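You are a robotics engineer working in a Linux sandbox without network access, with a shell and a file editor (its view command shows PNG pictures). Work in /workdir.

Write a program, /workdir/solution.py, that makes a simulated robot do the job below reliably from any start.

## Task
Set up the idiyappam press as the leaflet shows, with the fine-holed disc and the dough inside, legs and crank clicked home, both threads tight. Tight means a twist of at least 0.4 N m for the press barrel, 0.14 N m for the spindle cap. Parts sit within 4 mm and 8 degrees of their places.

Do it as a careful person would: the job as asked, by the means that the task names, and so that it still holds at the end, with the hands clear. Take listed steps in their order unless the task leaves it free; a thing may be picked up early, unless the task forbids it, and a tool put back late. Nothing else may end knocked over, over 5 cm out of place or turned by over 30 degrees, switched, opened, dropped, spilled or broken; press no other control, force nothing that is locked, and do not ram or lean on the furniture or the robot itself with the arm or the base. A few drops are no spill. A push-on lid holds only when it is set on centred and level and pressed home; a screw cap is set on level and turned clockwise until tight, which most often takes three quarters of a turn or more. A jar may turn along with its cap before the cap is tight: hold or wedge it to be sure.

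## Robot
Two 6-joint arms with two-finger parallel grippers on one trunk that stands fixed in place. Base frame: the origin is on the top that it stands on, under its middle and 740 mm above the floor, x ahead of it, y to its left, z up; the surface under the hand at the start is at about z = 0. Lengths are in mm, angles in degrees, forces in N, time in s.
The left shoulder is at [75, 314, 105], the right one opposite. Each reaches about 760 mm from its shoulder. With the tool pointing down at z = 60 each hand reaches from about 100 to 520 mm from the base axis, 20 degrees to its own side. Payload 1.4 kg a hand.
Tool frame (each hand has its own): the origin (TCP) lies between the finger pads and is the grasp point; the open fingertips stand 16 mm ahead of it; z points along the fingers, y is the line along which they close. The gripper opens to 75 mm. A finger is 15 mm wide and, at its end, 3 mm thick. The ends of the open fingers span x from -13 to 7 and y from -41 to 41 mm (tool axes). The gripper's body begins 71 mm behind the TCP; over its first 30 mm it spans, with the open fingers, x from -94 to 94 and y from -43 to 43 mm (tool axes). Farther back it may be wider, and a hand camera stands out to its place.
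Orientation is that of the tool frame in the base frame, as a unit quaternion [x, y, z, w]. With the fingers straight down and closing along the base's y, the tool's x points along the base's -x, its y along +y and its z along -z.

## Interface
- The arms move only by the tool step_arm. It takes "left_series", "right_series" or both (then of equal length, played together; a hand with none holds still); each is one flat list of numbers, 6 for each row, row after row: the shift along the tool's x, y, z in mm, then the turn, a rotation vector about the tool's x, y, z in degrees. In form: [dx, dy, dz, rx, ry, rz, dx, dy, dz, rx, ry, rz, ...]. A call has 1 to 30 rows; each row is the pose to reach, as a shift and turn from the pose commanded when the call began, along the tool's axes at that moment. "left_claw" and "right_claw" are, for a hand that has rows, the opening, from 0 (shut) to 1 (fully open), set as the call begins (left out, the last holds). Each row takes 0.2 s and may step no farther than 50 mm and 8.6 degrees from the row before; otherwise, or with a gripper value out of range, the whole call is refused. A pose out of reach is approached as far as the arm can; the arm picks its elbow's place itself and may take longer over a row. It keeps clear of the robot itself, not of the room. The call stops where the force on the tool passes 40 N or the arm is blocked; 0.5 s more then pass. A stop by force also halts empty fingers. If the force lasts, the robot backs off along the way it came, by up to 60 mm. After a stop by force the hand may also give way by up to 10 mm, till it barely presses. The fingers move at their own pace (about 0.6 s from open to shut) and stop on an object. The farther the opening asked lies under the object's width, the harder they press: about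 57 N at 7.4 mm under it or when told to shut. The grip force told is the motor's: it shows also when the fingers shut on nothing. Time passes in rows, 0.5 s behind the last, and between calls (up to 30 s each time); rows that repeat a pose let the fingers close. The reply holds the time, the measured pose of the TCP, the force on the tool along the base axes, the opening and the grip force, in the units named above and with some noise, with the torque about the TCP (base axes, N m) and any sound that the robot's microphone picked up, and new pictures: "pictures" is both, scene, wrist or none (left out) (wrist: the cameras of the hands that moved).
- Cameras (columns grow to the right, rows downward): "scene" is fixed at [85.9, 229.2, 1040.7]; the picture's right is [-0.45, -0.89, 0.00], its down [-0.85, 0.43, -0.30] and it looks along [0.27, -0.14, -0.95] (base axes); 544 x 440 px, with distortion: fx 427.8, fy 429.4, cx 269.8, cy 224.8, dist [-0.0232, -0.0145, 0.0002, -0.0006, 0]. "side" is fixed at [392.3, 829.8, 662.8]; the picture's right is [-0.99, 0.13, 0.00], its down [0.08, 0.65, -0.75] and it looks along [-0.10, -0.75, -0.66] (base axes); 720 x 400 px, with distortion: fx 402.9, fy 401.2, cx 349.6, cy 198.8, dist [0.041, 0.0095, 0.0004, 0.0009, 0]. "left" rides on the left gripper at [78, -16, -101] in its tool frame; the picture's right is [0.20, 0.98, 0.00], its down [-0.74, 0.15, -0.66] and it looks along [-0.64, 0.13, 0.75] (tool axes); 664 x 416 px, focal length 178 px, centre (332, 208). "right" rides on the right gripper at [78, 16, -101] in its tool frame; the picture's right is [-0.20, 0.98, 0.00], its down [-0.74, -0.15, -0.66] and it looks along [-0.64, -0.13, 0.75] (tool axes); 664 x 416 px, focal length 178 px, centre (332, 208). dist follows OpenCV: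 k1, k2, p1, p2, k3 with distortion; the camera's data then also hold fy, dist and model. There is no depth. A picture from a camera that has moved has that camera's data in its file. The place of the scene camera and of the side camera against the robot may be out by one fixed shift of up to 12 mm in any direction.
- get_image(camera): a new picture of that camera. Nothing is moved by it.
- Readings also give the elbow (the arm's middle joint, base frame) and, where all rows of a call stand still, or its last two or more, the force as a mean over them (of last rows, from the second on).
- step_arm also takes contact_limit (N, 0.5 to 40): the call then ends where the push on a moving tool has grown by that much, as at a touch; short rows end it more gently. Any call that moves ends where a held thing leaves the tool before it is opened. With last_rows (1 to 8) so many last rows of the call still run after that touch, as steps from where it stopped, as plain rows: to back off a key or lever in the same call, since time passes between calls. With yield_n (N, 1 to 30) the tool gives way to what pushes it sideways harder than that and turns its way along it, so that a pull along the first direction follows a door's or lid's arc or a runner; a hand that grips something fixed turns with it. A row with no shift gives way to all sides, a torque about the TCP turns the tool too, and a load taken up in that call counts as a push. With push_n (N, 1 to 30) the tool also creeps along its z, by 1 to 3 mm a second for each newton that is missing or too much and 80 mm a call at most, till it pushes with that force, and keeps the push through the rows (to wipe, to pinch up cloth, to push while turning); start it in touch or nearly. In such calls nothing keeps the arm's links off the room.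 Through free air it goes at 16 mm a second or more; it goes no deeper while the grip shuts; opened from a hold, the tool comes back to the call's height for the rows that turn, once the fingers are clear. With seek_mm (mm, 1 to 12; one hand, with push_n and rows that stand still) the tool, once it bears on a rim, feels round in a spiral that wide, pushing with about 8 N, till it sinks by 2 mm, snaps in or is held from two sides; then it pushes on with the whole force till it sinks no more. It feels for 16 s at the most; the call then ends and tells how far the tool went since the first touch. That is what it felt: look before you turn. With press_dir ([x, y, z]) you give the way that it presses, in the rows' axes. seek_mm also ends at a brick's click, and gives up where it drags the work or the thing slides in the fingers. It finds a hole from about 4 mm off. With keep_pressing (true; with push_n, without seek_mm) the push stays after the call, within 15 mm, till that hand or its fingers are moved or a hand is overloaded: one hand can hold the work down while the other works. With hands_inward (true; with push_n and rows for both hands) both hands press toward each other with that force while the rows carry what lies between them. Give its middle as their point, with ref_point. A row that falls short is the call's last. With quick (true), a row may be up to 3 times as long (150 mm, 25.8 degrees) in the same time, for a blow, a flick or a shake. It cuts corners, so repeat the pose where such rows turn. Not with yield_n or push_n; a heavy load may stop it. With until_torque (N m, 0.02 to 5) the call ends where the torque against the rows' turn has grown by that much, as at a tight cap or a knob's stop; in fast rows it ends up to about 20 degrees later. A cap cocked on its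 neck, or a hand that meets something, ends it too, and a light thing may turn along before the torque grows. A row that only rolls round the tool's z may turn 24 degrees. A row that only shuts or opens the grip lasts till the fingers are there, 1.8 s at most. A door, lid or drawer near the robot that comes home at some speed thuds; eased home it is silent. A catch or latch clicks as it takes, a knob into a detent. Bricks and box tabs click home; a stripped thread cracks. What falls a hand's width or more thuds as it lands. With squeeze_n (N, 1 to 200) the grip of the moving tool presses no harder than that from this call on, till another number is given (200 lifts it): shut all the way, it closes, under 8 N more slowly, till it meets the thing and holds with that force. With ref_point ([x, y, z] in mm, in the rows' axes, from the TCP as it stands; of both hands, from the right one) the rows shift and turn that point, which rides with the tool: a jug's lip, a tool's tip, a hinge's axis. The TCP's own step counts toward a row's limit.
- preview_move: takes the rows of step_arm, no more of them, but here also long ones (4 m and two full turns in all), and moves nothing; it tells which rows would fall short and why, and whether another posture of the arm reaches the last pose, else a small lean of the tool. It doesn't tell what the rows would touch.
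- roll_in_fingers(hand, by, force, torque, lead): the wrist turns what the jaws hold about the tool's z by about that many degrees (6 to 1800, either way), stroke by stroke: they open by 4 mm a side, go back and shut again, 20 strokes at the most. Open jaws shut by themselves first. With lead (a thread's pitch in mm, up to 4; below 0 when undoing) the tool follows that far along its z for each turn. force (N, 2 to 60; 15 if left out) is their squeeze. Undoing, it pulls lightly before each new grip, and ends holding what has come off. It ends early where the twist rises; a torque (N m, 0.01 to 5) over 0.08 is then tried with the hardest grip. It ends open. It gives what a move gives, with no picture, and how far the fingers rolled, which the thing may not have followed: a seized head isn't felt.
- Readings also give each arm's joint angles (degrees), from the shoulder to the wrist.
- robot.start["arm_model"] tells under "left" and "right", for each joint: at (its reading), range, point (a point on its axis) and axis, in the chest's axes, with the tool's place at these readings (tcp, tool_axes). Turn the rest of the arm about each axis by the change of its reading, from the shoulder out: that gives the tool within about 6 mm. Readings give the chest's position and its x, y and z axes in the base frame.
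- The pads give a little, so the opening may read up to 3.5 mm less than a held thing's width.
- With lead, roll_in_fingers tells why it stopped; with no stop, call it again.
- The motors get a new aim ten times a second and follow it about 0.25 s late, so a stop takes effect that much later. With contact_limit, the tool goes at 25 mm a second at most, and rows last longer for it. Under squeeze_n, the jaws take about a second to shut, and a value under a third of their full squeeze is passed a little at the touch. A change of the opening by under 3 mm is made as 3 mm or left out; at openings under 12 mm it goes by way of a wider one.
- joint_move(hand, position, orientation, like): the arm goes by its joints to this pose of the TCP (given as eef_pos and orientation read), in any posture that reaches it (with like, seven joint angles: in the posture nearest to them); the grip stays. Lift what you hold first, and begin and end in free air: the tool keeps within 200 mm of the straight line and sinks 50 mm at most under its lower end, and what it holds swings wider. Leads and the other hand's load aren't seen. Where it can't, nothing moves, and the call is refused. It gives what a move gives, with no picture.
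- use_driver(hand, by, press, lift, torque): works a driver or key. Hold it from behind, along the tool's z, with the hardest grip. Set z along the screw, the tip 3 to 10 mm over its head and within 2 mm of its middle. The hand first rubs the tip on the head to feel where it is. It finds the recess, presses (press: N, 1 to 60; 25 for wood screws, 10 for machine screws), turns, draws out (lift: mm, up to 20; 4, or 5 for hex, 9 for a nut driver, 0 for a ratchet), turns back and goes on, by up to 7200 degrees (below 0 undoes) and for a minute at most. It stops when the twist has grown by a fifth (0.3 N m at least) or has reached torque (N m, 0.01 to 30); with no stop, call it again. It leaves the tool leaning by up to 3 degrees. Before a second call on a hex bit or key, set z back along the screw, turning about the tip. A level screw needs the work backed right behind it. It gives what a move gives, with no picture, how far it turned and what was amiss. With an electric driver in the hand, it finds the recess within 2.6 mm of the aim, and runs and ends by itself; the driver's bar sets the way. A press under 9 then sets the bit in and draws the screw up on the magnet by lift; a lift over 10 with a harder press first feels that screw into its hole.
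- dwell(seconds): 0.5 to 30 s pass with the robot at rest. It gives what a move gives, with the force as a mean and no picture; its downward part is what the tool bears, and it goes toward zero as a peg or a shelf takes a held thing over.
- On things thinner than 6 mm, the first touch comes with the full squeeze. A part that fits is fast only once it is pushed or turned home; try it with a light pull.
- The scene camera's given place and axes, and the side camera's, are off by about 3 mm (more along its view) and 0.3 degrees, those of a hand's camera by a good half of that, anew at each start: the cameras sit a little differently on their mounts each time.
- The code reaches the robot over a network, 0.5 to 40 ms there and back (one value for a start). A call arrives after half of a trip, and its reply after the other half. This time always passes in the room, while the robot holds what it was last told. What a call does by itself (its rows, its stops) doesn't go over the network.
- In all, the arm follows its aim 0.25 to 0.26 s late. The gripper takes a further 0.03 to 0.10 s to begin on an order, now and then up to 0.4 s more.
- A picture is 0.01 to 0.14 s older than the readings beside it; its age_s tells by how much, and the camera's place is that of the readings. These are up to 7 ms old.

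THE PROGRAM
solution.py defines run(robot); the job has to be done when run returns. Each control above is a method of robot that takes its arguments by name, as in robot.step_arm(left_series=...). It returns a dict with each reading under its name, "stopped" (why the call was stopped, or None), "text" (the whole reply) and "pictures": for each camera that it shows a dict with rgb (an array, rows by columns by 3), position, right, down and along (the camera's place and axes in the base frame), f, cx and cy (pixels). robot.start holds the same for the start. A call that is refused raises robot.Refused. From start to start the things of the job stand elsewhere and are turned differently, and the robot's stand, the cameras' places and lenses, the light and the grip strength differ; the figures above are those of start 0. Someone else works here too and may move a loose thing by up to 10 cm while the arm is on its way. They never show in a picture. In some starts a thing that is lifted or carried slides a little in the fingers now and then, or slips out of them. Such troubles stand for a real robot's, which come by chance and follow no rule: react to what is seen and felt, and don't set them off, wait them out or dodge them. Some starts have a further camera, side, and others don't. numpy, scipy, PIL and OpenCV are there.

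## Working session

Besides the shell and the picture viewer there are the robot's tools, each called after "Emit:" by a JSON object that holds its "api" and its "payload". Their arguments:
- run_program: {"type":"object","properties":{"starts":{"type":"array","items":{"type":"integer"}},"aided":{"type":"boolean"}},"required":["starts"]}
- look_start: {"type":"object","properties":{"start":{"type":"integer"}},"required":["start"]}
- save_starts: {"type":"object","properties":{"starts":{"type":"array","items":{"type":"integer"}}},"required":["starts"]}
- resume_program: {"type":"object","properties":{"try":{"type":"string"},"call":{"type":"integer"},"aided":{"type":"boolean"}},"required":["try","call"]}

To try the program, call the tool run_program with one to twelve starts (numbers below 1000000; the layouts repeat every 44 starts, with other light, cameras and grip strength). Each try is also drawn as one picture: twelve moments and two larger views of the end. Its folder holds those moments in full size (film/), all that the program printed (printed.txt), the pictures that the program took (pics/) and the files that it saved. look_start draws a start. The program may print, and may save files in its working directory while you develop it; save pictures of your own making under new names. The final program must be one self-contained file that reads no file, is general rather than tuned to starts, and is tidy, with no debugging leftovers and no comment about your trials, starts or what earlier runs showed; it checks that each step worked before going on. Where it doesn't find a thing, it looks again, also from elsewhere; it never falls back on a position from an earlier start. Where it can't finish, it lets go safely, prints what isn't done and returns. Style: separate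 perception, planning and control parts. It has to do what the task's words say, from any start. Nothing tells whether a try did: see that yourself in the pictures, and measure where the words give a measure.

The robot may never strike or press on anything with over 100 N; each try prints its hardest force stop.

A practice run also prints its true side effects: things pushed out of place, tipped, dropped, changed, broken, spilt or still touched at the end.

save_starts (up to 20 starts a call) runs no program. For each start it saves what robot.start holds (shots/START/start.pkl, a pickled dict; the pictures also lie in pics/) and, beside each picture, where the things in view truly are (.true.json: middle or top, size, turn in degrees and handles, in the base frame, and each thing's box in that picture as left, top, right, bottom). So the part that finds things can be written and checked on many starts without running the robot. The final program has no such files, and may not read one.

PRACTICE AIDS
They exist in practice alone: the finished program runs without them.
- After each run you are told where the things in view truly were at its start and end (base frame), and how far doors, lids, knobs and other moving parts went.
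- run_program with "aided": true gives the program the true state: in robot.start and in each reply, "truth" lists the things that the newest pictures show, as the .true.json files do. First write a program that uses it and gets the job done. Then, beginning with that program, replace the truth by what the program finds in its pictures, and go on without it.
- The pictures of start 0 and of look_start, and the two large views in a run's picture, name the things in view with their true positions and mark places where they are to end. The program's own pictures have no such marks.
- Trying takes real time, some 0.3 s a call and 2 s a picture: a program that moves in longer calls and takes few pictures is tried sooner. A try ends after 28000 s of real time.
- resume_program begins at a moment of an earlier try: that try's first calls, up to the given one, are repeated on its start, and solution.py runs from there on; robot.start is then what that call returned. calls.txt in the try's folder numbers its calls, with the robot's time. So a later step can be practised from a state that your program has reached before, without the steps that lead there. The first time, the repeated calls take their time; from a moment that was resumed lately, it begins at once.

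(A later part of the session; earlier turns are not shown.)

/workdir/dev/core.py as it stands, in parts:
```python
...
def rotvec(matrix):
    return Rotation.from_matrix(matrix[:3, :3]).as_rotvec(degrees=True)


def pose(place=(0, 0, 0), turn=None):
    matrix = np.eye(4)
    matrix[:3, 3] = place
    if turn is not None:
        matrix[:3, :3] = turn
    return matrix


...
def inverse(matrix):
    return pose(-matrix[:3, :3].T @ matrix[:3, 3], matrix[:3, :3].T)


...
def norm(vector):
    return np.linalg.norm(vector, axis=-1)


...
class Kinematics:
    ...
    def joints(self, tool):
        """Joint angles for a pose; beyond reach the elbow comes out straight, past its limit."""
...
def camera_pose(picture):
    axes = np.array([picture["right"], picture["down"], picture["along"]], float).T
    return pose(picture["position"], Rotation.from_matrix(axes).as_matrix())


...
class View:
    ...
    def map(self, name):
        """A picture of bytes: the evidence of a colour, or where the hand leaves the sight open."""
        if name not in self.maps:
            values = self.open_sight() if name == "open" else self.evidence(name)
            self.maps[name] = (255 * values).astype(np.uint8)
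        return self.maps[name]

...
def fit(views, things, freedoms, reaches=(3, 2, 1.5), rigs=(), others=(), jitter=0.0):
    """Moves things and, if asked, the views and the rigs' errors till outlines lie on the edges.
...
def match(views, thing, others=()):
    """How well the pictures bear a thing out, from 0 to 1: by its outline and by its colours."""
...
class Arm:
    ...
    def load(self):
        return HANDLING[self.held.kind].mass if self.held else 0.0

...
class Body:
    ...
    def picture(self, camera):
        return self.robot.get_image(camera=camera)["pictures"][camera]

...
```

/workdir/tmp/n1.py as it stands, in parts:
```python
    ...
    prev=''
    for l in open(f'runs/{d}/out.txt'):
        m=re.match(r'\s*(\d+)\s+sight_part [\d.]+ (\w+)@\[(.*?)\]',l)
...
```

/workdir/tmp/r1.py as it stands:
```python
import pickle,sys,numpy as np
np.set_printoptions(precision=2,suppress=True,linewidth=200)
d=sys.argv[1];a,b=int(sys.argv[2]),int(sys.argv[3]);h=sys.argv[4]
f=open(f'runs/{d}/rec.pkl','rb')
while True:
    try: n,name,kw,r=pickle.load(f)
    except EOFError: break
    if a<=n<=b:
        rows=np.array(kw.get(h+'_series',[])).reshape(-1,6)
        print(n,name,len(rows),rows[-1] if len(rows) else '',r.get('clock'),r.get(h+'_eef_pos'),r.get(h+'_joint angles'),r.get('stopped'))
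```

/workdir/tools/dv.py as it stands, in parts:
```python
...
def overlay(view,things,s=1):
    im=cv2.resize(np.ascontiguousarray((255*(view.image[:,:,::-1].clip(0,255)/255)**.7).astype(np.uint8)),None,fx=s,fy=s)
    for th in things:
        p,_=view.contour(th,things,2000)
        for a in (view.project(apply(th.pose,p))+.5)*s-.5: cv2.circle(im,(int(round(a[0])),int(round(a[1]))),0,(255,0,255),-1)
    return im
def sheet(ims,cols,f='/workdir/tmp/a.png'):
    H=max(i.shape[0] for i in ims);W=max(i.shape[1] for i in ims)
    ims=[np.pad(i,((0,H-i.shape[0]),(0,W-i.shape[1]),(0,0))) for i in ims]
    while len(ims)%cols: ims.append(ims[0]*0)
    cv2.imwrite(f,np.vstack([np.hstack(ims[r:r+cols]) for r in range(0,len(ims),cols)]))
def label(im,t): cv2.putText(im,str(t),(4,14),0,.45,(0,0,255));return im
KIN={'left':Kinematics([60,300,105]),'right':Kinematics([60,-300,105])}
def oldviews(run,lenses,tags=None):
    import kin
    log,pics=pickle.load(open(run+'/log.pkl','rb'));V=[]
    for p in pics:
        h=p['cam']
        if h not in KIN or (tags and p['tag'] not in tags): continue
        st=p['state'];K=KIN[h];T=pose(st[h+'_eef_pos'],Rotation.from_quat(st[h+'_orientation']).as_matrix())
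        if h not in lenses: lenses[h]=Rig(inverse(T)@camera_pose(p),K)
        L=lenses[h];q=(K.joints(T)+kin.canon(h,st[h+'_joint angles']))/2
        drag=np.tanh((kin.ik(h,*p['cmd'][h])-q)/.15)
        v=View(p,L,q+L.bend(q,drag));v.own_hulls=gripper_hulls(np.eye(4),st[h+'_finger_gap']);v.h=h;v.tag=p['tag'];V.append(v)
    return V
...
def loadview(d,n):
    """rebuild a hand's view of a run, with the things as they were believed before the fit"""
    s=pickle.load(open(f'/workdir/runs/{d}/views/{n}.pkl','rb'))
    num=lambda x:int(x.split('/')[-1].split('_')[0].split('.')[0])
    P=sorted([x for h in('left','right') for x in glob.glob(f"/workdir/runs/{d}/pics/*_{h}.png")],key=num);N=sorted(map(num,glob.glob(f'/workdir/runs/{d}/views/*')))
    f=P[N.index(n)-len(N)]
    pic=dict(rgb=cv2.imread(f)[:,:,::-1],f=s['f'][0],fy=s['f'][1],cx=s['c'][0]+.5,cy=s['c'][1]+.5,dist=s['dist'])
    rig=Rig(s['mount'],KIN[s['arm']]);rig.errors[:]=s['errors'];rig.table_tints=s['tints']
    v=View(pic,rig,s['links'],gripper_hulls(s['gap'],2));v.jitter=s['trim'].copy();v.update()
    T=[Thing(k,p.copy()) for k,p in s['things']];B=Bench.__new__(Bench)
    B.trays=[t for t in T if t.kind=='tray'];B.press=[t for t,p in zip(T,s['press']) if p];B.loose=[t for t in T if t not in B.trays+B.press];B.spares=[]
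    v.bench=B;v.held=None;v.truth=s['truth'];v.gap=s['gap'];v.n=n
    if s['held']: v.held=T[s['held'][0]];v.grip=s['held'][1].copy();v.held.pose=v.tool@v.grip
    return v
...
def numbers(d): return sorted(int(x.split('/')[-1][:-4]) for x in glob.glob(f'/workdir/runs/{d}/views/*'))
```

```bash
cd /workdir && cat > tmp/r2.py <<'EOF'
import sys;sys.path.insert(0,'tools')
from dv import *
for d in sys.argv[1:]:
    f=open(f'runs/{d}/rec.pkl','rb');last=None;R={}
    while True:
        try: n,name,kw,r=pickle.load(f)
        except EOFError: break
        if name=='get_image': R[n]=(kw['camera'],last,r)
        else: last=r
    num=lambda x:int(x.split('/')[-1].split('_')[0].split('.')[0])
    P=sorted([x for h in('left','right') for x in glob.glob(f"runs/{d}/pics/*_{h}.json")],key=num);N=numbers(d)
    out=[]
    for n in N:
        pic=json.load(open(P[N.index(n)-len(N)]));h,l,r=R[n];s=pickle.load(open(f'runs/{d}/views/{n}.pkl','rb'))
        T=pose(l[h+'_eef_pos'],Rotation.from_quat(l[h+'_orientation']).as_matrix())@s['mount']
        C=camera_pose(pic);out.append((n,norm(C[:3,3]-T[:3,3]),norm(rotvec(C@inverse(T))),pic['age_s']))
    out=np.array(out);print(d,np.median(out,0),list(r.keys()));print(out[(out[:,2]>.3)|(out[:,1]>.8)])
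EOF
python tmp/r2.py 030_start184 030_start97 030_start103 030_start189 030_start52
```

```text
030_start184 [532.     0.79   0.11   0.04] ['stopped', 'taken', 'truth']
[[  9.     0.94   0.1    0.05]
 [ 11.     1.48   0.13   0.05]
 [ 13.     1.35   0.17   0.05]
 [ 17.     1.64   0.14   0.04]
 [ 21.     1.24   0.08   0.04]
 [ 23.     0.89   0.18   0.04]
 [ 25.     1.22   0.05   0.03]
 [ 30.     0.99   0.1    0.04]
 [ 40.     1.43   0.07   0.04]
 [ 46.     1.21   0.11   0.04]
 [ 65.     1.9    0.17   0.05]
 [ 67.     1.11   0.05   0.05]
 [ 69.     1.22   0.09   0.04]
 [ 71.     1.16   0.1    0.04]
 [ 73.     0.82   0.1    0.04]
 [ 78.     0.86   0.11   0.03]
 [ 82.     1.37   0.04   0.05]
 [ 84.     0.84   0.19   0.05]
 [ 86.     1.44   0.14   0.05]
 [102.     0.86   0.07   0.02]
 [141.     0.93   0.15   0.03]
 [150.     0.86   0.16   0.04]
 [153.     1.     0.12   0.05]
 [165.     1.27   0.11   0.04]
 [167.     1.39   0.11   0.05]
 [170.     1.18   0.14   0.05]
 [179.     0.87   0.17   0.05]
 [223.     1.25   0.09   0.03]
 [226.     0.97   0.19   0.05]
 [242.     1.17   0.37   0.05]
 [248.     1.37   0.16   0.05]
 [250.     1.08   0.11   0.04]
 [252.     0.95   0.17   0.05]
 [254.     1.3    0.06   0.03]
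 [256.     1.2    0.13   0.03]
 [265.     1.75   0.14   0.03]
 [269.     1.12   0.14   0.05]
 [274.     0.84   0.08   0.04]
 [289.     0.88   0.16   0.02]
 [298.     1.38   0.08   0.05]
 [458.     0.85   0.12   0.05]
 [461.     0.88   0.14   0.03]
 [483.     1.18   0.09   0.04]
 [486.     1.     0.17   0.05]
 [509.     1.     0.15   0.03]
 [512.     0.94   0.08   0.04]
 [533.     1.25   0.07   0.05]
 [535.     1.27   0.15   0.05]
 [537.     1.86   0.19   0.02]
 [541.     1.06   0.03   0.04]
 [549.     0.9    0.09   0.03]
 [551.     1.2    0.08   0.02]
 [565.     1.12   0.04   0.02]
 [567.     1.41   0.06   0.02]
 [569.     2.23   0.07   0.03]
 [571.     0.86   0.14   0.04]
 [573.     1.02   0.17   0.04]
 [575.     0.92   0.1    0.05]
 [583.     0.82   0.05   0.03]
 [587.     1.56   0.09   0.03]
 [601.     0.88   0.03   0.03]
 [603.     0.94   0.09   0.03]
 [605.     1.13   0.12   0.04]
 [607.     1.65   0.08   0.04]
 [611.     0.8    0.08   0.02]
 [617.     0.88   0.25   0.04]
 [623.     1.55   0.13   0.05]
 [625.     0.95   0.19   0.05]
 [629.     1.2    0.1    0.03]
 [641.     1.03   0.04   0.03]
 [643.     1.14   0.11   0.05]
 [645.     2.06   0.12   0.05]
 [647.     0.85   0.09   0.03]
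 [652.     0.87   0.12   0.05]
 [654.     1.61   0.05   0.05]
 [656.     1.21   0.11   0.04]
 [668.     1.12   0.09   0.04]
 [670.     1.27   0.04   0.04]
 [674.     0.94   0.2    0.02]
 [676.     1.03   0.16   0.05]
 [685.     1.21   0.03   0.04]
 [699.     1.45   0.05   0.03]
 [701.     1.71   0.09   0.03]
 [705.     1.11   0.05   0.03]
 [707.     0.93   0.09   0.04]
 [709.     1.06   0.15   0.03]
 [714.     1.51   0.11   0.03]
 [720.     0.89   0.04   0.05]
 [733.     1.37   0.13   0.05]
 [735.     1.02   0.14   0.05]
 [737.     1.35   0.16   0.02]
 [741.     1.61   0.01   0.04]
 [743.     0.87   0.1    0.02]
 [745.     1.14   0.09   0.03]
 [753.     1.54   0.05   0.04]
 [759.     0.88   0.16   0.05]
 [761.     1.18   0.1    0.05]
 [765.     1.59   0.12   0.04]
 [769.     1.24   0.13   0.04]]
030_start97 [469.5    0.92   0.1    0.08] ['stopped', 'taken', 'truth']
[[  7.     1.74   0.19   0.09]
 [  9.     1.28   0.08   0.09]
 [ 11.     0.94   0.1    0.08]
 [ 15.     0.84   0.05   0.06]
 [ 17.     0.91   0.07   0.07]
 [ 19.     1.12   0.12   0.07]
 [ 21.     1.2    0.05   0.09]
 [ 23.     1.33   0.08   0.08]
 [ 25.     1.05   0.15   0.09]
 [ 28.     1.12   0.14   0.08]
 [ 30.     1.04   0.15   0.09]
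 [ 32.     1.34   0.11   0.08]
 [ 34.     1.19   0.13   0.07]
 [ 36.     0.89   0.13   0.08]
 [ 38.     0.93   0.11   0.07]
 [ 40.     1.43   0.11   0.07]
 [ 42.     1.16   0.17   0.07]
 [ 44.     1.04   0.15   0.07]
 [ 58.     1.38   0.05   0.09]
 [ 61.     1.44   0.12   0.09]
 [ 71.     1.42   0.1    0.09]
 [ 73.     1.01   0.07   0.07]
 [ 76.     0.91   0.05   0.07]
 [ 82.     1.29   0.1    0.07]
 [ 85.     1.49   0.02   0.09]
 [ 97.     1.7    0.13   0.09]
 [111.     0.92   0.06   0.08]
 [114.     1.     0.08   0.08]
 [125.     0.92   0.08   0.09]
 [130.     0.81   0.05   0.07]
 [137.     1.88   0.12   0.07]
 [140.     1.9    0.14   0.07]
 [160.     2.     0.14   0.09]
 [202.     1.23   0.12   0.07]
 [204.     1.03   0.05   0.08]
 [208.     1.59   0.09   0.08]
 [210.     1.38   0.11   0.09]
 [212.     1.15   0.04   0.08]
 [217.     1.12   0.1    0.09]
 [219.     1.01   0.23   0.07]
 [221.     0.85   0.04   0.07]
 [225.     1.22   0.11   0.09]
 [272.     1.12   0.15   0.09]
 [435.     1.23   0.06   0.07]
 [437.     0.9    0.06   0.07]
 [443.     1.19   0.09   0.09]
 [445.     1.17   0.09   0.08]
 [448.     1.03   0.17   0.1 ]
 [450.     1.18   0.11   0.07]
 [452.     1.27   0.19   0.08]
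 [458.     1.31   0.11   0.08]
 [474.     1.53   0.09   0.07]
 [476.     1.12   0.1    0.08]
 [478.     0.87   0.04   0.08]
 [482.     1.21   0.03   0.08]
 [484.     1.37   0.04   0.08]
 [486.     1.14   0.11   0.07]
 [489.     0.83   0.09   0.09]
 [491.     0.92   0.06   0.06]
 [493.     1.45   0.18   0.07]
 [501.     1.36   0.13   0.07]
 [517.     0.9    0.14   0.09]
 [528.     0.92   0.1    0.08]
 [543.     1.72   0.15   0.08]
 [545.     0.96   0.08   0.06]
 [549.     1.25   0.13   0.07]
 [551.     1.61   0.15   0.09]
 [560.     1.43   0.14   0.09]
 [562.     1.09   0.19   0.08]
 [564.     1.03   0.07   0.08]
 [566.     1.35   0.1    0.09]
 [599.     1.23   0.06   0.09]
 [601.     1.05   0.09   0.09]
 [605.     0.84   0.1    0.08]
 [607.     1.21   0.06   0.06]
 [609.     1.37   0.1    0.09]
 [611.     1.16   0.08   0.09]
 [614.     0.87   0.04   0.07]
 [616.     1.02   0.15   0.08]
 [618.     1.24   0.14   0.06]
 [620.     0.89   0.15   0.08]
 [622.     0.83   0.14   0.08]
 [626.     1.4    0.16   0.06]
 [631.     1.09   0.17   0.09]
 [634.     1.71   0.18   0.06]
 [640.     2.49   0.13   0.06]
 [658.     1.33   0.07   0.09]
 [660.     0.96   0.08   0.06]
 [662.     0.94   0.04   0.08]
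 [664.     0.92   0.03   0.08]
 [668.     1.37   0.1    0.07]
 [670.     1.37   0.09   0.08]
 [672.     0.87   0.05   0.06]
 [679.     1.04   0.09   0.09]
 [683.     1.01   0.13   0.06]
 [689.     1.34   0.04   0.07]
 [693.     1.06   0.08   0.07]
 [736.     1.21   0.1    0.09]
 [890.     1.18   0.16   0.09]
 [892.     0.9    0.11   0.1 ]
 [901.     1.05   0.07   0.09]
 [904.     1.02   0.11   0.06]
 [916.     1.05   0.08   0.09]]
030_start103 [502.     0.83   0.11   0.03] ['stopped', 'taken', 'truth']
[[  9.     1.36   0.09   0.02]
 [ 11.     0.85   0.09   0.03]
 [ 13.     2.11   0.17   0.04]
 [ 15.     0.83   0.03   0.02]
 [ 19.     1.38   0.09   0.02]
 [ 33.     1.37   0.1    0.03]
 [ 37.     1.8    0.13   0.03]
 [ 39.     0.82   0.1    0.02]
 [ 47.     1.15   0.12   0.03]
 [ 54.     1.5    0.13   0.03]
 [ 56.     1.31   0.11   0.03]
 [ 58.     1.05   0.12   0.04]
 [ 60.     1.13   0.06   0.04]
 [ 62.     0.97   0.07   0.04]
 [ 66.     0.8    0.16   0.03]
 [ 68.     1.08   0.1    0.05]
 [ 70.     1.16   0.12   0.03]
 [ 72.     1.67   0.14   0.04]
 [ 74.     0.83   0.03   0.03]
 [ 77.     1.28   0.13   0.04]
 [ 80.     1.31   0.12   0.04]
 [113.     1.07   0.13   0.03]
 [140.     1.14   0.09   0.03]
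 [169.     1.42   0.15   0.03]
 [175.     1.68   0.18   0.03]
 [179.     1.73   0.17   0.04]
 [183.     0.85   0.12   0.02]
 [186.     1.6    0.15   0.02]
 [190.     1.38   0.11   0.02]
 [192.     1.     0.08   0.04]
 [194.     1.21   0.14   0.03]
 [196.     1.04   0.09   0.02]
 [200.     1.2    0.16   0.04]
 [203.     1.36   0.14   0.04]
 [209.     0.92   0.13   0.02]
 [256.     0.8    0.1    0.02]
 [259.     0.88   0.09   0.02]
 [281.     1.51   0.12   0.03]
 [285.     1.49   0.12   0.01]
 [289.     0.84   0.07   0.04]
 [292.     1.19   0.06   0.02]
 [296.     0.88   0.06   0.02]
 [298.     1.26   0.07   0.04]
 [300.     1.37   0.1    0.04]
 [302.     1.24   0.17   0.03]
 [327.     0.87   0.11   0.03]
 [499.     1.35   0.16   0.04]
 [501.     2.03   0.11   0.03]
 [510.     1.27   0.12   0.05]
 [514.     1.13   0.13   0.04]
 [516.     1.1    0.12   0.03]
 [518.     1.33   0.03   0.05]
 [520.     1.29   0.03   0.03]
 [533.     0.91   0.16   0.02]
 [552.     1.47   0.11   0.03]
 [556.     1.94   0.02   0.03]
 [565.     1.29   0.08   0.04]
 [569.     1.07   0.05   0.03]
 [571.     1.41   0.05   0.03]
 [573.     1.11   0.11   0.04]
 [575.     1.36   0.11   0.03]
 [577.     1.23   0.13   0.05]
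 [582.     0.84   0.13   0.01]
 [585.     1.12   0.14   0.03]
 [592.     2.26   0.11   0.04]
 [611.     1.26   0.11   0.02]
 [617.     1.59   0.09   0.03]
 [626.     1.49   0.16   0.02]
 [630.     1.14   0.14   0.03]
 [632.     1.24   0.1    0.03]
 [634.     1.28   0.1    0.05]
 [636.     1.     0.13   0.02]
 [638.     1.17   0.11   0.05]
 [640.     0.83   0.08   0.02]
 [650.     1.43   0.06   0.04]
 [652.     1.95   0.15   0.04]
 [659.     1.33   0.12   0.05]
 [663.     1.46   0.12   0.02]
 [665.     1.46   0.04   0.02]
 [667.     1.48   0.09   0.04]
 [677.     1.46   0.2    0.03]
 [679.     2.     0.14   0.04]
 [688.     1.1    0.12   0.04]
 [692.     1.     0.11   0.02]
 [694.     1.02   0.1    0.02]
 [696.     1.41   0.14   0.04]
 [698.     1.36   0.14   0.04]
 [708.     1.5    0.18   0.04]
 [712.     2.3    0.16   0.02]
 [721.     1.52   0.1    0.03]
 [725.     0.98   0.11   0.03]
 [727.     1.31   0.21   0.04]
 [729.     1.23   0.1    0.04]
 [731.     1.22   0.14   0.04]
 [733.     1.05   0.11   0.04]
 [741.     0.86   0.1    0.03]
 [743.     1.2    0.11   0.02]
 [745.     1.09   0.15   0.05]
 [749.     2.01   0.13   0.04]
 [758.     0.99   0.07   0.05]
 [762.     1.16   0.1    0.04]
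 [764.     1.27   0.12   0.04]
 [766.     1.21   0.12   0.02]
 [768.     1.39   0.15   0.03]
 [770.     1.65   0.15   0.03]
 [772.     1.2    0.17   0.03]]
030_start189 [221.     0.78   0.11   0.03] ['stopped', 'taken', 'truth']
[[  7.     0.99   0.19   0.04]
 [  9.     0.85   0.11   0.04]
 [ 13.     0.89   0.1    0.05]
 [ 17.     0.88   0.17   0.03]
 [ 21.     0.88   0.2    0.04]
 [ 28.     1.07   0.14   0.03]
 [ 32.     1.59   0.07   0.05]
 [ 34.     1.05   0.08   0.02]
 [ 36.     1.06   0.1    0.02]
 [ 38.     0.81   0.05   0.04]
 [ 40.     1.2    0.11   0.03]
 [ 42.     1.8    0.11   0.03]
 [ 44.     0.83   0.11   0.02]
 [ 46.     1.69   0.16   0.03]
 [ 52.     0.87   0.11   0.04]
 [ 58.     0.82   0.07   0.03]
 [ 61.     0.94   0.18   0.03]
 [ 72.     0.91   0.12   0.03]
 [ 86.     0.91   0.13   0.04]
 [123.     0.85   0.19   0.03]
 [145.     0.89   0.13   0.02]
 [149.     0.91   0.11   0.03]
 [151.     0.84   0.1    0.03]
 [155.     1.31   0.14   0.04]
 [196.     1.06   0.07   0.02]
 [212.     0.85   0.21   0.02]
 [225.     1.05   0.1    0.05]
 [227.     0.9    0.05   0.02]
 [229.     0.96   0.13   0.02]
 [231.     1.15   0.15   0.05]
 [233.     0.89   0.05   0.03]
 [235.     1.5    0.11   0.05]
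 [251.     0.98   0.12   0.03]
 [259.     1.02   0.08   0.04]
 [289.     0.98   0.1    0.04]
 [292.     0.93   0.08   0.02]
 [301.     1.18   0.04   0.02]
 [460.     0.88   0.05   0.05]
 [465.     1.05   0.08   0.03]
 [471.     1.02   0.09   0.04]
 [474.     1.12   0.03   0.04]
 [485.     0.98   0.14   0.02]
 [507.     0.92   0.08   0.03]
 [512.     0.9    0.1    0.03]
 [522.     0.91   0.13   0.05]
 [526.     0.87   0.19   0.03]
 [532.     0.92   0.14   0.02]
 [536.     1.12   0.13   0.04]
 [542.     1.02   0.05   0.04]
 [544.     1.06   0.07   0.02]
 [546.     1.44   0.18   0.03]
 [559.     1.01   0.09   0.03]
 [571.     1.55   0.09   0.04]
 [728.     1.29   0.05   0.03]
 [737.     1.33   0.06   0.04]
 [740.     1.42   0.11   0.03]
 [756.     1.56   0.11   0.03]]
030_start52 [232.     1.11   0.08   0.12] ['stopped', 'taken', 'truth']
[[  7.     1.22   0.09   0.12]
 [ 11.     0.95   0.07   0.11]
 [ 15.     1.27   0.1    0.13]
 [ 17.     1.03   0.08   0.12]
 [ 21.     1.25   0.08   0.1 ]
 [ 23.     1.76   0.1    0.13]
 [ 25.     1.62   0.03   0.1 ]
 [ 28.     1.54   0.05   0.1 ]
 [ 30.     1.13   0.06   0.13]
 [ 32.     0.82   0.04   0.11]
 [ 34.     1.26   0.12   0.12]
 [ 38.     1.32   0.14   0.12]
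 [ 40.     1.22   0.07   0.13]
 [ 42.     0.96   0.04   0.1 ]
 [ 44.     1.73   0.17   0.13]
 [ 46.     1.02   0.12   0.13]
 [ 58.     1.08   0.04   0.12]
 [ 61.     0.83   0.06   0.11]
 [ 72.     0.99   0.08   0.11]
 [100.     0.88   0.07   0.11]
 [111.     0.99   0.11   0.13]
 [114.     0.97   0.08   0.11]
 [125.     0.97   0.11   0.1 ]
 [127.     0.85   0.11   0.13]
 [136.     0.85   0.12   0.12]
 [174.     1.13   0.1    0.12]
 [176.     0.82   0.13   0.1 ]
 [180.     1.61   0.13   0.11]
 [184.     1.56   0.13   0.12]
 [187.     1.63   0.09   0.12]
 [189.     1.05   0.04   0.13]
 [193.     0.84   0.05   0.12]
 [195.     1.45   0.05   0.11]
 [197.     1.33   0.06   0.11]
 [201.     0.86   0.06   0.12]
 [205.     1.33   0.06   0.11]
 [207.     0.86   0.15   0.12]
 [211.     1.53   0.12   0.12]
 [213.     1.04   0.06   0.12]
 [217.     1.86   0.07   0.13]
 [220.     1.38   0.06   0.13]
 [222.     0.96   0.1    0.12]
 [228.     1.39   0.04   0.13]
 [230.     0.88   0.12   0.12]
 [232.     1.29   0.1    0.11]
 [259.     1.58   0.04   0.1 ]
 [262.     1.53   0.11   0.13]
 [268.     1.26   0.09   0.12]
 [271.     0.89   0.07   0.11]
 [276.     1.15   0.08   0.1 ]
 [278.     1.57   0.06   0.1 ]
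 [281.     1.46   0.15   0.13]
 [290.     1.62   0.05   0.12]
 [293.     1.57   0.03   0.1 ]
 [301.     1.45   0.1    0.13]
 [458.     1.61   0.13   0.12]
 [460.     1.27   0.08   0.11]
 [463.     1.11   0.13   0.1 ]
 [469.     1.25   0.11   0.11]
 [472.     1.56   0.07   0.1 ]
 [483.     1.51   0.08   0.11]
 [485.     1.72   0.11   0.12]
 [488.     1.62   0.07   0.13]
 [502.     1.17   0.08   0.11]
 [504.     0.8    0.13   0.12]
 [506.     2.     0.17   0.1 ]
 [510.     1.1    0.09   0.12]
 [512.     0.81   0.1    0.11]
 [516.     1.39   0.07   0.13]
 [522.     1.12   0.07   0.13]
 [524.     0.92   0.03   0.11]
 [526.     1.45   0.05   0.13]
 [532.     1.61   0.14   0.13]
 [535.     1.82   0.13   0.11]
 [541.     1.44   0.11   0.1 ]
 [544.     1.69   0.15   0.12]
 [553.     1.29   0.06   0.12]
 [557.     1.46   0.06   0.1 ]
 [561.     2.11   0.11   0.1 ]
 [565.     1.13   0.1    0.11]
 [567.     1.32   0.12   0.11]
 [569.     1.04   0.13   0.12]
 [573.     1.35   0.06   0.13]
 [579.     1.29   0.07   0.12]
 [581.     1.23   0.1    0.11]
 [583.     1.3    0.07   0.1 ]
 [585.     1.57   0.1    0.13]
 [590.     1.45   0.05   0.12]
 [593.     1.35   0.06   0.11]
 [596.     0.88   0.06   0.13]
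 [602.     1.44   0.14   0.11]
 [605.     1.43   0.07   0.13]
 [611.     1.72   0.04   0.12]
 [765.     0.86   0.1    0.12]
 [767.     1.88   0.13   0.13]
 [770.     2.02   0.09   0.1 ]
 [777.     2.12   0.06   0.12]
 [780.     2.01   0.08   0.13]
 [796.     2.03   0.2    0.13]]
```

```bash
cd /workdir && export OMP_NUM_THREADS=1 && cat > tmp/r3.py <<'EOF'
import sys;sys.path.insert(0,'tools')
from dv import *
d=sys.argv[1];ims=[]
for n in map(int,sys.argv[2:]):
    v=loadview(d,n);B=v.bench
    print(n,'links',v.joints,'trim',v.jitter)
    ims.append(label(overlay(v,B.things),n))
    fit([v],B.things,[],(30,20,12,8,5,3,2),jitter=15.)
    print(v.jitter,[(t.kind,round(match([v],t,B.things),2)) for t in B.things])
    ims.append(label(overlay(v,B.things),n))
sheet(ims,2)
EOF
python tmp/r3.py 030_start184 527 242
```

```text
527 links [ 50.06  42.28 -63.29  85.74   3.34  -0.46] trim [ 0.04 -0.03  0.01  0.   -0.09 -0.07]
[-0.09 -0.99 -0.89 -0.99 -0.13 -0.03] [('tray', 0.8), ('tray', 0.5), ('board', 0.3), ('leg', 0.0), ('leg', 0.33), ('leg', 0.0), ('dish', 0.47), ('bracket', 0.56), ('disc', 0.0), ('barrel', 0.49), ('dough', 0.0), ('piston', 0.0), ('cap', 0.64), ('crank', 0.0), ('disc', 0.0), ('disc', 0.0)]
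242 links [-47.01  53.48 -64.29  65.     0.27   0.36] trim [0. 0. 0. 0. 0. 0.]
[ 1.58  1.48  1.16  1.42  2.26 -3.73] [('tray', 0.0), ('tray', 0.17), ('board', 0.0), ('leg', 0.0), ('leg', 0.0), ('leg', 0.0), ('dish', 0.0), ('bracket', 0.0), ('disc', 0.0), ('barrel', 0.28), ('cap', 0.2), ('piston', 0.08), ('dough', 0.16), ('crank', 0.1), ('disc', 0.12), ('disc', 0.0)]
```

View /workdir/tmp/a.png

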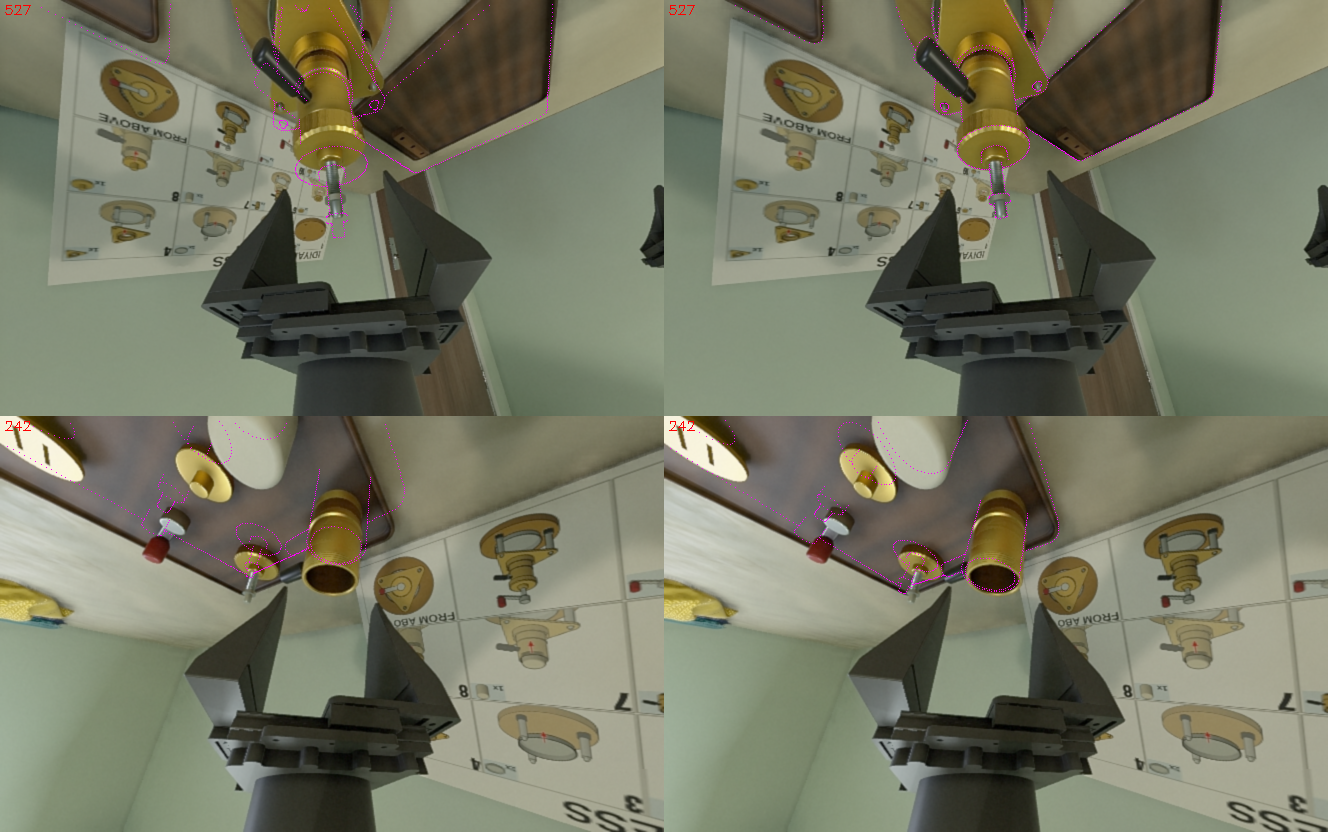

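```bash
cd /workdir && export OMP_NUM_THREADS=1 && python tmp/r1.py 030_start184 239 245 left; awk '$1>=239 && $1<=245' runs/030_start184/out.txt | cut -c1-220; grep -h "not where it was" runs/030_start{97,103,189,52,98,142,144}/out.txt | head -20; cat > tmp/r4.py <<'EOF'
import sys;sys.path.insert(0,'tools')
from dv import *
d=sys.argv[1]
num=lambda x:int(x.split('/')[-1].split('_')[0].split('.')[0])
P=sorted([x for h in('left','right') for x in glob.glob(f"runs/{d}/pics/*_{h}.json")],key=num);N=numbers(d)
for n in map(int,sys.argv[2:]):
    pic=json.load(open(P[N.index(n)-len(N)]));s=pickle.load(open(f'runs/{d}/views/{n}.pkl','rb'))
    K=KIN[s['arm']];q=K.joints(camera_pose(pic)@inverse(s['mount']))
    print(n,P[N.index(n)-len(N)],pic['age_s'],'q from picture',q,'links',s['links'])
EOF
python tmp/r4.py 030_start184 242 521 527
```

```text
239 step_arm 3 [ -8.58  -0.53 -21.19   0.21   0.53  -0.02] 381.4 [358.5, 59.2, 161.4] [38.8, 10.1, 0.0, 86.6, 57.1, 89.8, -0.2] None
240 get_image 0  None None None None
241 step_arm 8 [-147.23  -82.43   95.43    4.19   -8.98    7.32] 384.5 [445.7, -116.2, 153.5] [47.1, 52.8, 0.0, 25.6, 64.7, 89.8, -0.3] None
242 get_image 0  None None None None
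243 step_arm 6 [-34.77   3.05 -46.9   -0.15  -7.71   0.05] 386.6 [445.9, -113.7, 206.3] [47.0, 46.1, 0.0, 28.8, 61.3, 89.9, -0.3] None
244 step_arm 30 [ 492.63  199.62 -512.75  -67.78   11.61 -105.97] 393.2 [114.5, 547.8, 242.6] [-77.6, -9.4, 0.0, 85.9, 80.7, 89.8, -0.4] None
245 step_arm 18 [  54.84 -144.68   44.42   44.44   -7.47  102.74] 398.4 [245.1, 482.5, 183.0] [-52.3, -7.6, 0.0, 98.2, 82.1, 63.6, -85.0] None
 240  sight_press 0.68 board@[363.1  64.3  -0. ] err[-0.9 -2.7 -0. ] yaw0.8 tilt 0.0/0 | bracket@[364.1  64.2  90. ] err[-0.6 -3.2 -0. ] yaw0.2 tilt 0.0/0 trim [ 0.4  1.3 -0.7 -0.3  0.3  0.4]
 240  sight_fitted 0.78 disc@[365.   64.1  93.2] err[ 1.  -3.9 -1.8] yaw-0.0 tilt 0.2/0 off [ 0.9 -0.1 -1.8]
 240  === STEP 6 barrel clock 381.4 cpu 68.54
 241  travel left [ 450.6 -109.1  121. ] -46 31 gap 67.5
 242  sight_part 0.19 barrel@[ 451.2 -109.4    4. ] err[ 0.9 -2.9 -0. ] yaw2.6 tilt 0.0/0 trim [-1.1  0.9  0.2 -1.  -1.7 -1.6]
 242  !!! SETBACK the barrel is not where it was
 244  travel left [122.  533.3 222.1] 79 18 gap 67.5
 244  LOOK AGAIN 6
 245  travel left [253.5 464.7 165. ] -33 28 gap 74.6
 431  !!! SETBACK the dough is not where it was
 169  !!! SETBACK the dish is not where it was
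 275  !!! SETBACK the barrel is not where it was
 127  !!! SETBACK the dish is not where it was
 109  !!! SETBACK the press is not where it was
 165  !!! SETBACK the press is not where it was
 259  !!! SETBACK the press is not where it was
242 runs/030_start184/pics/275_left.json 0.048 q from picture [-47.25  53.3  -65.07  65.31   0.1    0.27] links [-47.01  53.48 -64.29  65.     0.27   0.36]
521 runs/030_start184/pics/568_right.json 0.043 q from picture [ 49.84  35.77 -47.51  75.69   3.26  -0.46] links [ 49.95  36.72 -48.1   76.39   3.25  -0.42]
527 runs/030_start184/pics/574_right.json 0.024 q from picture [ 50.    40.89 -61.78  84.57   3.38  -0.52] links [ 50.06  42.28 -63.29  85.74   3.34  -0.46]
```

```bash
cd /workdir && export OMP_NUM_THREADS=1 && cat > tmp/r5.py <<'EOF'
import sys;sys.path.insert(0,'tools')
from dv import *
ims=[]
for a in sys.argv[1:]:
    d,n=a.split(':');n=int(n)
    v=loadview(d,n);B=v.bench
    print(a,'links',v.joints)
    ims.append(label(overlay(v,B.things),a))
sheet(ims,2)
EOF
python tmp/r5.py 030_start97:431 030_start103:169 030_start103:275 030_start189:127; for a in 97:431 103:169 103:275 189:127; do s=${a%:*}; n=${a#*:}; awk -v n=$n '$1>=n-1 && $1<=n' runs/030_start$s/out.txt | cut -c1-200; done
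```

```text
030_start97:431 links [ 1.23 -4.91 25.3  47.89  0.2   2.65]
030_start103:169 links [63.55 14.14  8.57 58.26  8.32  0.86]
030_start103:275 links [-41.24  48.62 -57.7   78.47   3.6   12.14]
030_start189:127 links [ 61.17  56.54 -57.5   79.68   4.36  89.76]
 430  travel right [ 343.9 -294.8   95. ] 1 22 gap 54.5
 431  sight_part 0.07 dough@[ 344.6 -294.4    4. ] err[-63.4  73.6   0. ] yaw-0.0 tilt 0.0/0 trim [ 0.7 -0.4  2.2 -3.8 -1.  -2.6]
 431  !!! SETBACK the dough is not where it was
 168  travel left [238.7 557.4  63. ] 62 4 gap 25.1
 169  sight_part 0.05 dish@[281.5 537.4   4. ] err[-69.5  12.4   0. ] yaw0.0 tilt 0.0/0 trim [-1.6  1.3  0.  -2.9  0.5 -2.8]
 169  !!! SETBACK the dish is not where it was
 274  travel left [436.3 -26.4 121. ] -56 16 gap 67.8
 275  sight_part 0.2 barrel@[435.2 -24.6   3.9] err[ 1.6 -6.  -0.1] yaw0.4 tilt 0.0/0 trim [ 2.5  1.2  0.7  1.9  2.1 -1.7]
 275  !!! SETBACK the barrel is not where it was
 126  travel right [284.8 176.2  63. ] -25 4 gap 25.4
 127  sight_part 0.05 dish@[306.5 223.3   4. ] err[-65.5  44.3   0. ] yaw-0.0 tilt 0.0/0 trim [-0.8  0.1  0.1 -0.3  1.2 -0.6]
 127  !!! SETBACK the dish is not where it was
```

View /workdir/tmp/a.png

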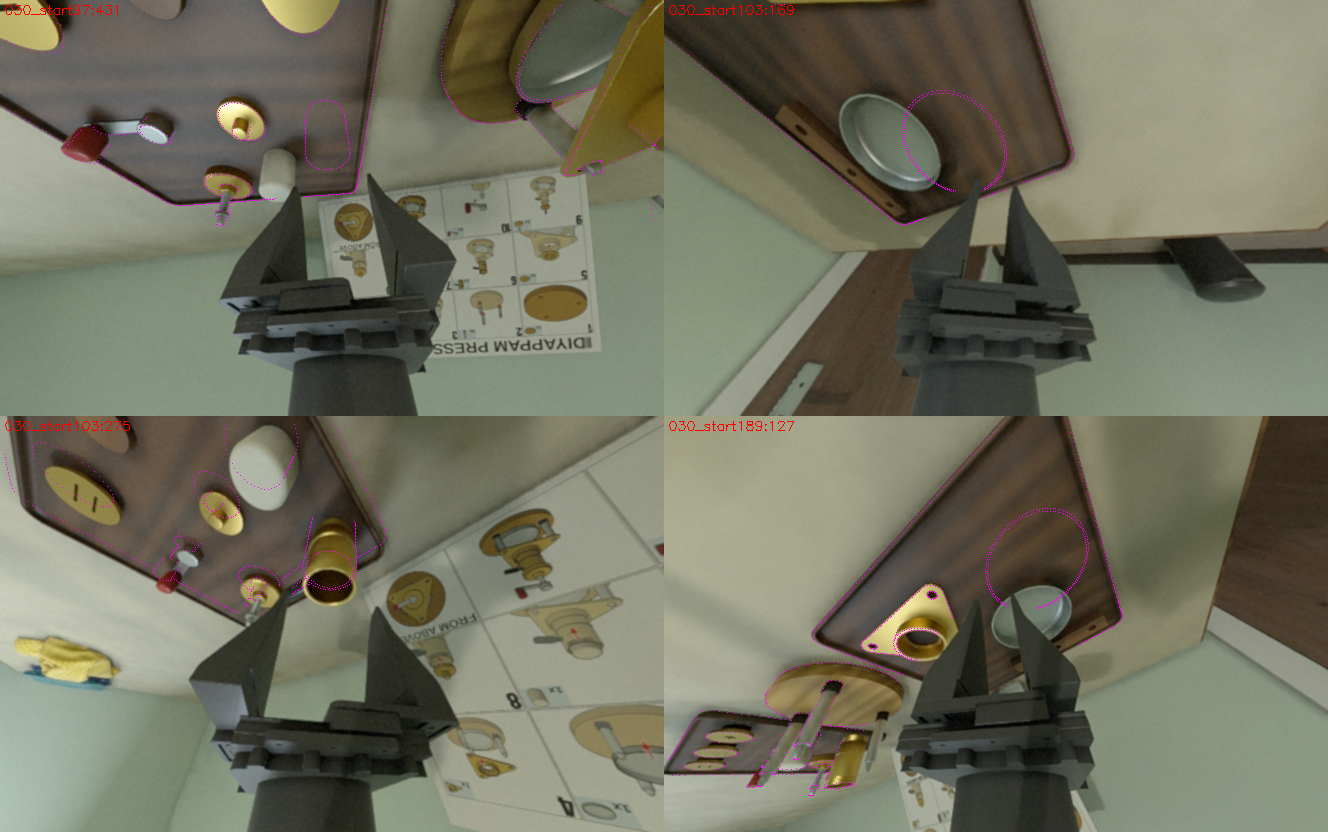

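```bash
cd /workdir && export OMP_NUM_THREADS=1 && cat > tmp/r6.py <<'EOF'
import sys,re;sys.path.insert(0,'tools')
from dv import *
rows=[]
for d in sys.argv[1:]:
    f=open(f'runs/{d}/rec.pkl','rb');last=prev=None;R={}
    while True:
        try: n,name,kw,r=pickle.load(f)
        except EOFError: break
        if name=='get_image': R[n]=(kw['camera'],last,prev,lkw)
        else: prev=last;last=r;lkw=kw
    S={}
    for l in open(f'runs/{d}/out.txt'):
        m=re.match(r'\s*(\d+)\s+sight_(part|press) ([\d.]+).*trim \[(.*)\]',l)
        if m: S.setdefault(int(m[1]),(float(m[3]),np.array(m[4].split(),float)/10))
    num=lambda x:int(x.split('/')[-1].split('_')[0].split('.')[0])
    P=sorted([x for h in('left','right') for x in glob.glob(f"runs/{d}/pics/*_{h}.json")],key=num);N=numbers(d)
    for n in N:
        if n not in S: continue
        pic=json.load(open(P[N.index(n)-len(N)]));h,l,p,kw=R[n];s=pickle.load(open(f'runs/{d}/views/{n}.pkl','rb'))
        K=KIN[h];q=K.joints(camera_pose(pic)@inverse(s['mount']));sg=1 if h=='right' else -1
        can=lambda r:(np.array(r[h+'_joint angles'])[[0,1,3,4,5,6]]-(0,0,90,0,90,0))*(sg,1,1,1,sg,sg)
        a=can(l);nr=len(kw.get(h+'_series',[]))/6
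        rows.append((int(d[9:]),n,a[2],abs(q-a)[:4].max(),abs(a-can(p))[:3].max()/max(nr-1,1),S[n][0],S[n][1][1:4].sum()))
rows=np.array(rows);pickle.dump(rows,open('tmp/r6.pkl','wb'))
print(len(rows),np.percentile(rows[:,3],[50,90,99]))
print(rows[np.argsort(-rows[:,3])[:25]])
for lo,hi in((-70,-58),(-58,-50),(-50,-40),(-40,0),(0,90)):
    m=(rows[:,2]>lo)&(rows[:,2]<=hi);print(lo,m.sum(),'dq',np.percentile(rows[m,3],[50,90,100]),'pitch trim',np.percentile(abs(rows[m,6]),[50,90,100]),'match',np.percentile(rows[m,5],[0,10,50]))
EOF
python tmp/r6.py $(cd runs; ls -d 030_start{97,98,103,189,52,142} 025_* 026_*)
```

```text
1121 [0.15 0.44 1.38]
[[ 98.   125.   -71.3    2.24   0.5    0.72  -0.48]
 [ 52.   611.   -61.5    2.07   8.9    0.32  -0.71]
 [ 52.   278.   -59.     1.68   5.97   0.63   0.67]
 [142.    58.   -47.6    1.61   4.43   0.66  -0.22]
 [ 97.    58.   -62.4    1.53   4.35   0.67  -0.09]
 [ 52.   258.   -58.1    1.52   5.91   0.63   0.19]
 [142.    98.   -44.6    1.52   4.1    0.59  -0.11]
 [142.    72.   -45.7    1.45   4.35   0.62  -0.19]
 [ 52.   532.   -56.1    1.43   2.42   0.79  -0.15]
 [ 48.   447.   -57.9    1.43   4.78   0.45   0.  ]
 [142.    84.   -45.7    1.42   2.57   0.68  -0.2 ]
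 [ 52.   767.   -48.7    1.4    3.01   0.57  -0.01]
 [142.    87.   -42.4    1.3    0.2    0.64  -0.17]
 [142.    61.   -43.8    1.29   0.65   0.67  -0.12]
 [ 56.    58.   -48.2    1.23   3.8    0.66  -0.29]
 [ 52.   485.   -51.1    1.23   3.15   0.81  -0.09]
 [ 48.   456.   -55.9    1.23   3.8    0.45  -0.25]
 [142.   123.   -50.     1.17   5.15   0.6   -0.15]
 [ 47.    72.   -53.4    1.16   5.35   0.62  -0.06]
 [142.   112.   -47.     1.15   0.95   0.6   -0.14]
 [ 52.   480.   -50.3    1.15   4.1    0.8    0.  ]
 [ 98.   182.   -55.9    1.15   5.13   0.66   0.15]
 [142.   109.   -50.2    1.14   2.99   0.64  -0.18]
 [ 47.    58.   -57.8    1.12   3.06   0.68  -0.08]
 [ 54.   131.   -47.5    1.1    2.38   0.63  -0.17]]
-70 8 dq [1.2  1.8  2.07] pitch trim [0.25 0.68 0.71] match [0.32 0.38 0.55]
-58 45 dq [0.5  1.17 1.43] pitch trim [0.06 0.15 1.38] match [0.05 0.45 0.65]
-50 115 dq [0.4  1.07 1.61] pitch trim [0.09 0.18 0.29] match [0.44 0.55 0.64]
-40 604 dq [0.15 0.34 1.08] pitch trim [0.05 0.18 0.36] match [0.4  0.51 0.6 ]
0 348 dq [0.13 0.24 0.4 ] pitch trim [0.06 0.16 0.5 ] match [0.05 0.51 0.63]
```

```bash
cd /workdir && sed -n 239,244p runs/030_start184/calls.txt | cut -c1-150; cp solution.py tmp/solution_dev030.py; cat > solution.py <<'EOF'
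import numpy as np, cv2, time
def run(robot):
    ims=[]
    for k in range(10):
        p=robot.get_image(camera='left')['pictures']['left']
        ims.append(cv2.GaussianBlur(p['rgb'].astype(np.float32),(0,0),1.0))
        print(k,p['position'],p['along'],p.get('age_s'))
        if k<4: time.sleep(.12)
        else:
            r=robot.dwell(seconds=.5);print(r['clock'],r['left_joint angles'])
    for im in ims:
        a,b=[x[:180].mean(-1) for x in (im,ims[-1])]
        print(np.round(cv2.phaseCorrelate(a,b)[0],2),abs(im-ims[-1]).mean().round(2))
EOF
```

```text
239 381.4 s step_arm
240 381.4 s get_image
241 384.5 s step_arm
242 384.5 s get_image
243 386.6 s step_arm
244 393.2 s step_arm
```

Emit:
{"api": "resume_program", "payload": {"try": "030_start184", "call": 241, "aided": true}}

```text
start 184: the program ran to its end; ended at 391 s after 16 calls; force stops 0; side effects: none; picture: runs/031_start184/film.png
truly, at the start (base frame, mm): round press board middle [364.0, 67.0, 10.0], turned -100.0 degrees; noodle dish middle [278.0, 442.0, 14.0], turned -91.0 degrees; three-cornered bracket middle [281.0, 289.0, 15.0], turned -91.0 degrees; fine-holed disc middle [274.0, -188.0, 16.0], turned -91.0 degrees; rice dough roll middle [366.0, -102.0, 31.0], turned -91.0 degrees; brass piston middle [359.0, -180.0, 16.0], turned -91.0 degrees; press leg middle [417.0, 459.0, 54.0], turned -91.0 degrees; press leg middle [416.0, 404.0, 54.0], turned -91.0 degrees; press leg middle [415.0, 349.0, 54.0], turned -91.0 degrees; press barrel middle [450.0, -128.0, 44.0], turned -91.0 degrees; spindle cap middle [448.0, -241.0, 39.0], turned -91.0 degrees; press crank middle [357.0, -287.0, 23.0], turned -91.0 degrees; dark tray middle [317.0, 356.0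, 10.0], turned -91.0 degrees; dark tray middle [363.0, -210.0, 7.0], turned -91.0 degrees; slotted disc middle [272.0, -268.0, 16.0], turned -91.0 degrees; star-holed disc middle [275.0, -108.0, 16.0], turned -91.0 degrees
truly, at the end (base frame, mm): round press board middle [364.0, 67.0, 10.0], turned -100.0 degrees; noodle dish middle [364.0, 68.0, 30.0], turned -146.0 degrees; three-cornered bracket middle [380.0, 65.0, 101.0], turned -99.0 degrees; fine-holed disc middle [364.0, 68.0, 97.0], turned -62.0 degrees; rice dough roll middle [366.0, -102.0, 31.0], turned -91.0 degrees; brass piston middle [359.0, -180.0, 16.0], turned -91.0 degrees; press leg middle [324.0, 19.0, 54.0], turned -162.0 degrees; press leg middle [342.0, 125.0, 54.0], turned -139.0 degrees; press leg middle [425.0, 57.0, 54.0], turned -132.0 degrees; press barrel middle [450.0, -128.0, 44.0], turned -91.0 degrees; spindle cap middle [448.0, -241.0, 39.0], turned -91.0 degrees; press crank middle [357.0, -287.0, 23.0], turned -91.0 degrees; dark tray middle [363.0, -210.0, 7.0], turned -91.0 degrees; star-holed disc middle [275.0, -108.0, 16.0], turned -91.0 degrees; press leaflet middle [619.0, 77.0, 133.0], turned -90.0 degrees; slotted disc middle [272.0, -268.0, 16.0], turned -91.0 degrees
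0 [350.4 -35.1 188.4] [ 0.7515 -0.6213 -0.2218] 0.038
1 [349.5 -34.3 186.7] [ 0.7495 -0.619  -0.2348] 0.042
2 [349.7 -34.4 187.4] [ 0.7499 -0.6192 -0.2331] 0.046
3 [349.7 -34.4 187.5] [ 0.7499 -0.6192 -0.233 ] 0.03
4 [349.7 -34.4 187.3] [ 0.7498 -0.6191 -0.2335] 0.047
386.2 [47.2, 53.1, 0.0, 25.2, 65.3, 89.8, -0.3]
5 [349.9 -34.8 188.7] [ 0.7509 -0.6207 -0.2255] 0.022
387.2 [47.2, 53.1, 0.0, 25.1, 65.3, 89.8, -0.3]
6 [349.9 -34.9 188.7] [ 0.7508 -0.6208 -0.2254] 0.042
388.3 [47.2, 53.2, 0.0, 25.1, 65.3, 89.8, -0.3]
7 [349.9 -35.  188.7] [ 0.7508 -0.6209 -0.2253] 0.04
389.4 [47.2, 53.2, 0.0, 25.1, 65.3, 89.8, -0.3]
8 [349.8 -35.  188.7] [ 0.7507 -0.621  -0.2252] 0.028
390.4 [47.2, 53.2, 0.0, 25.1, 65.3, 89.8, -0.3]
9 [349.8 -35.1 188.7] [ 0.7507 -0.6211 -0.2251] 0.026
391.5 [47.2, 53.2, 0.0, 25.1, 65.3, 89.8, -0.3]
[-19.32   3.02] 19.99
[-39.04  -3.03] 25.0
[-11.14   1.39] 20.16
[-9.85  0.81] 17.01
[-11.1   -0.94] 16.04
[ 0.99 -0.04] 1.42
[ 0.87 -0.02] 8.46
[ 0.74 -0.01] 10.52
[0.63 0.  ] 4.03
[0.5 0. ] 0.0
```

```bash
cd /workdir && export OMP_NUM_THREADS=1 && ls runs/031_start184/pics | tail -22 | tr '\n' ' '; cat > tmp/r7.py <<'EOF'
import sys;sys.path.insert(0,'tools')
from dv import *
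P=sorted(glob.glob(f'runs/{sys.argv[1]}/pics/*_left.png'))[-10:]
ims=[cv2.imread(p) for p in P]
ref=ims[-1][20:200,100:420]
for p,im in zip(P,ims):
    r=cv2.matchTemplate(im[:260],ims[-1][60:170,140:400],cv2.TM_CCOEFF_NORMED);_,m,_,loc=cv2.minMaxLoc(r)
    print(p[-12:],round(m,2),loc[0]-140,loc[1]-60)
sheet([label(im[:230,120:440].copy(),k) for k,im in enumerate(ims)],4)
EOF
python tmp/r7.py 031_start184
```

```text
276_left.json 276_left.png 277_left.json 277_left.png 278_left.json 278_left.png 279_left.json 279_left.png 280_left.json 280_left.png 282_left.json 282_left.png 284_left.json 284_left.png 286_left.json 286_left.png 288_left.json 288_left.png 290_left.json 290_left.png 276_left.png 0.78 -3 24
277_left.png 0.77 -3 25
278_left.png 0.82 -2 18
279_left.png 0.87 -1 12
280_left.png 0.91 -1 8
282_left.png 0.99 0 0
284_left.png 0.99 0 0
286_left.png 1.0 0 0
288_left.png 1.0 0 0
290_left.png 1.0 0 0
```

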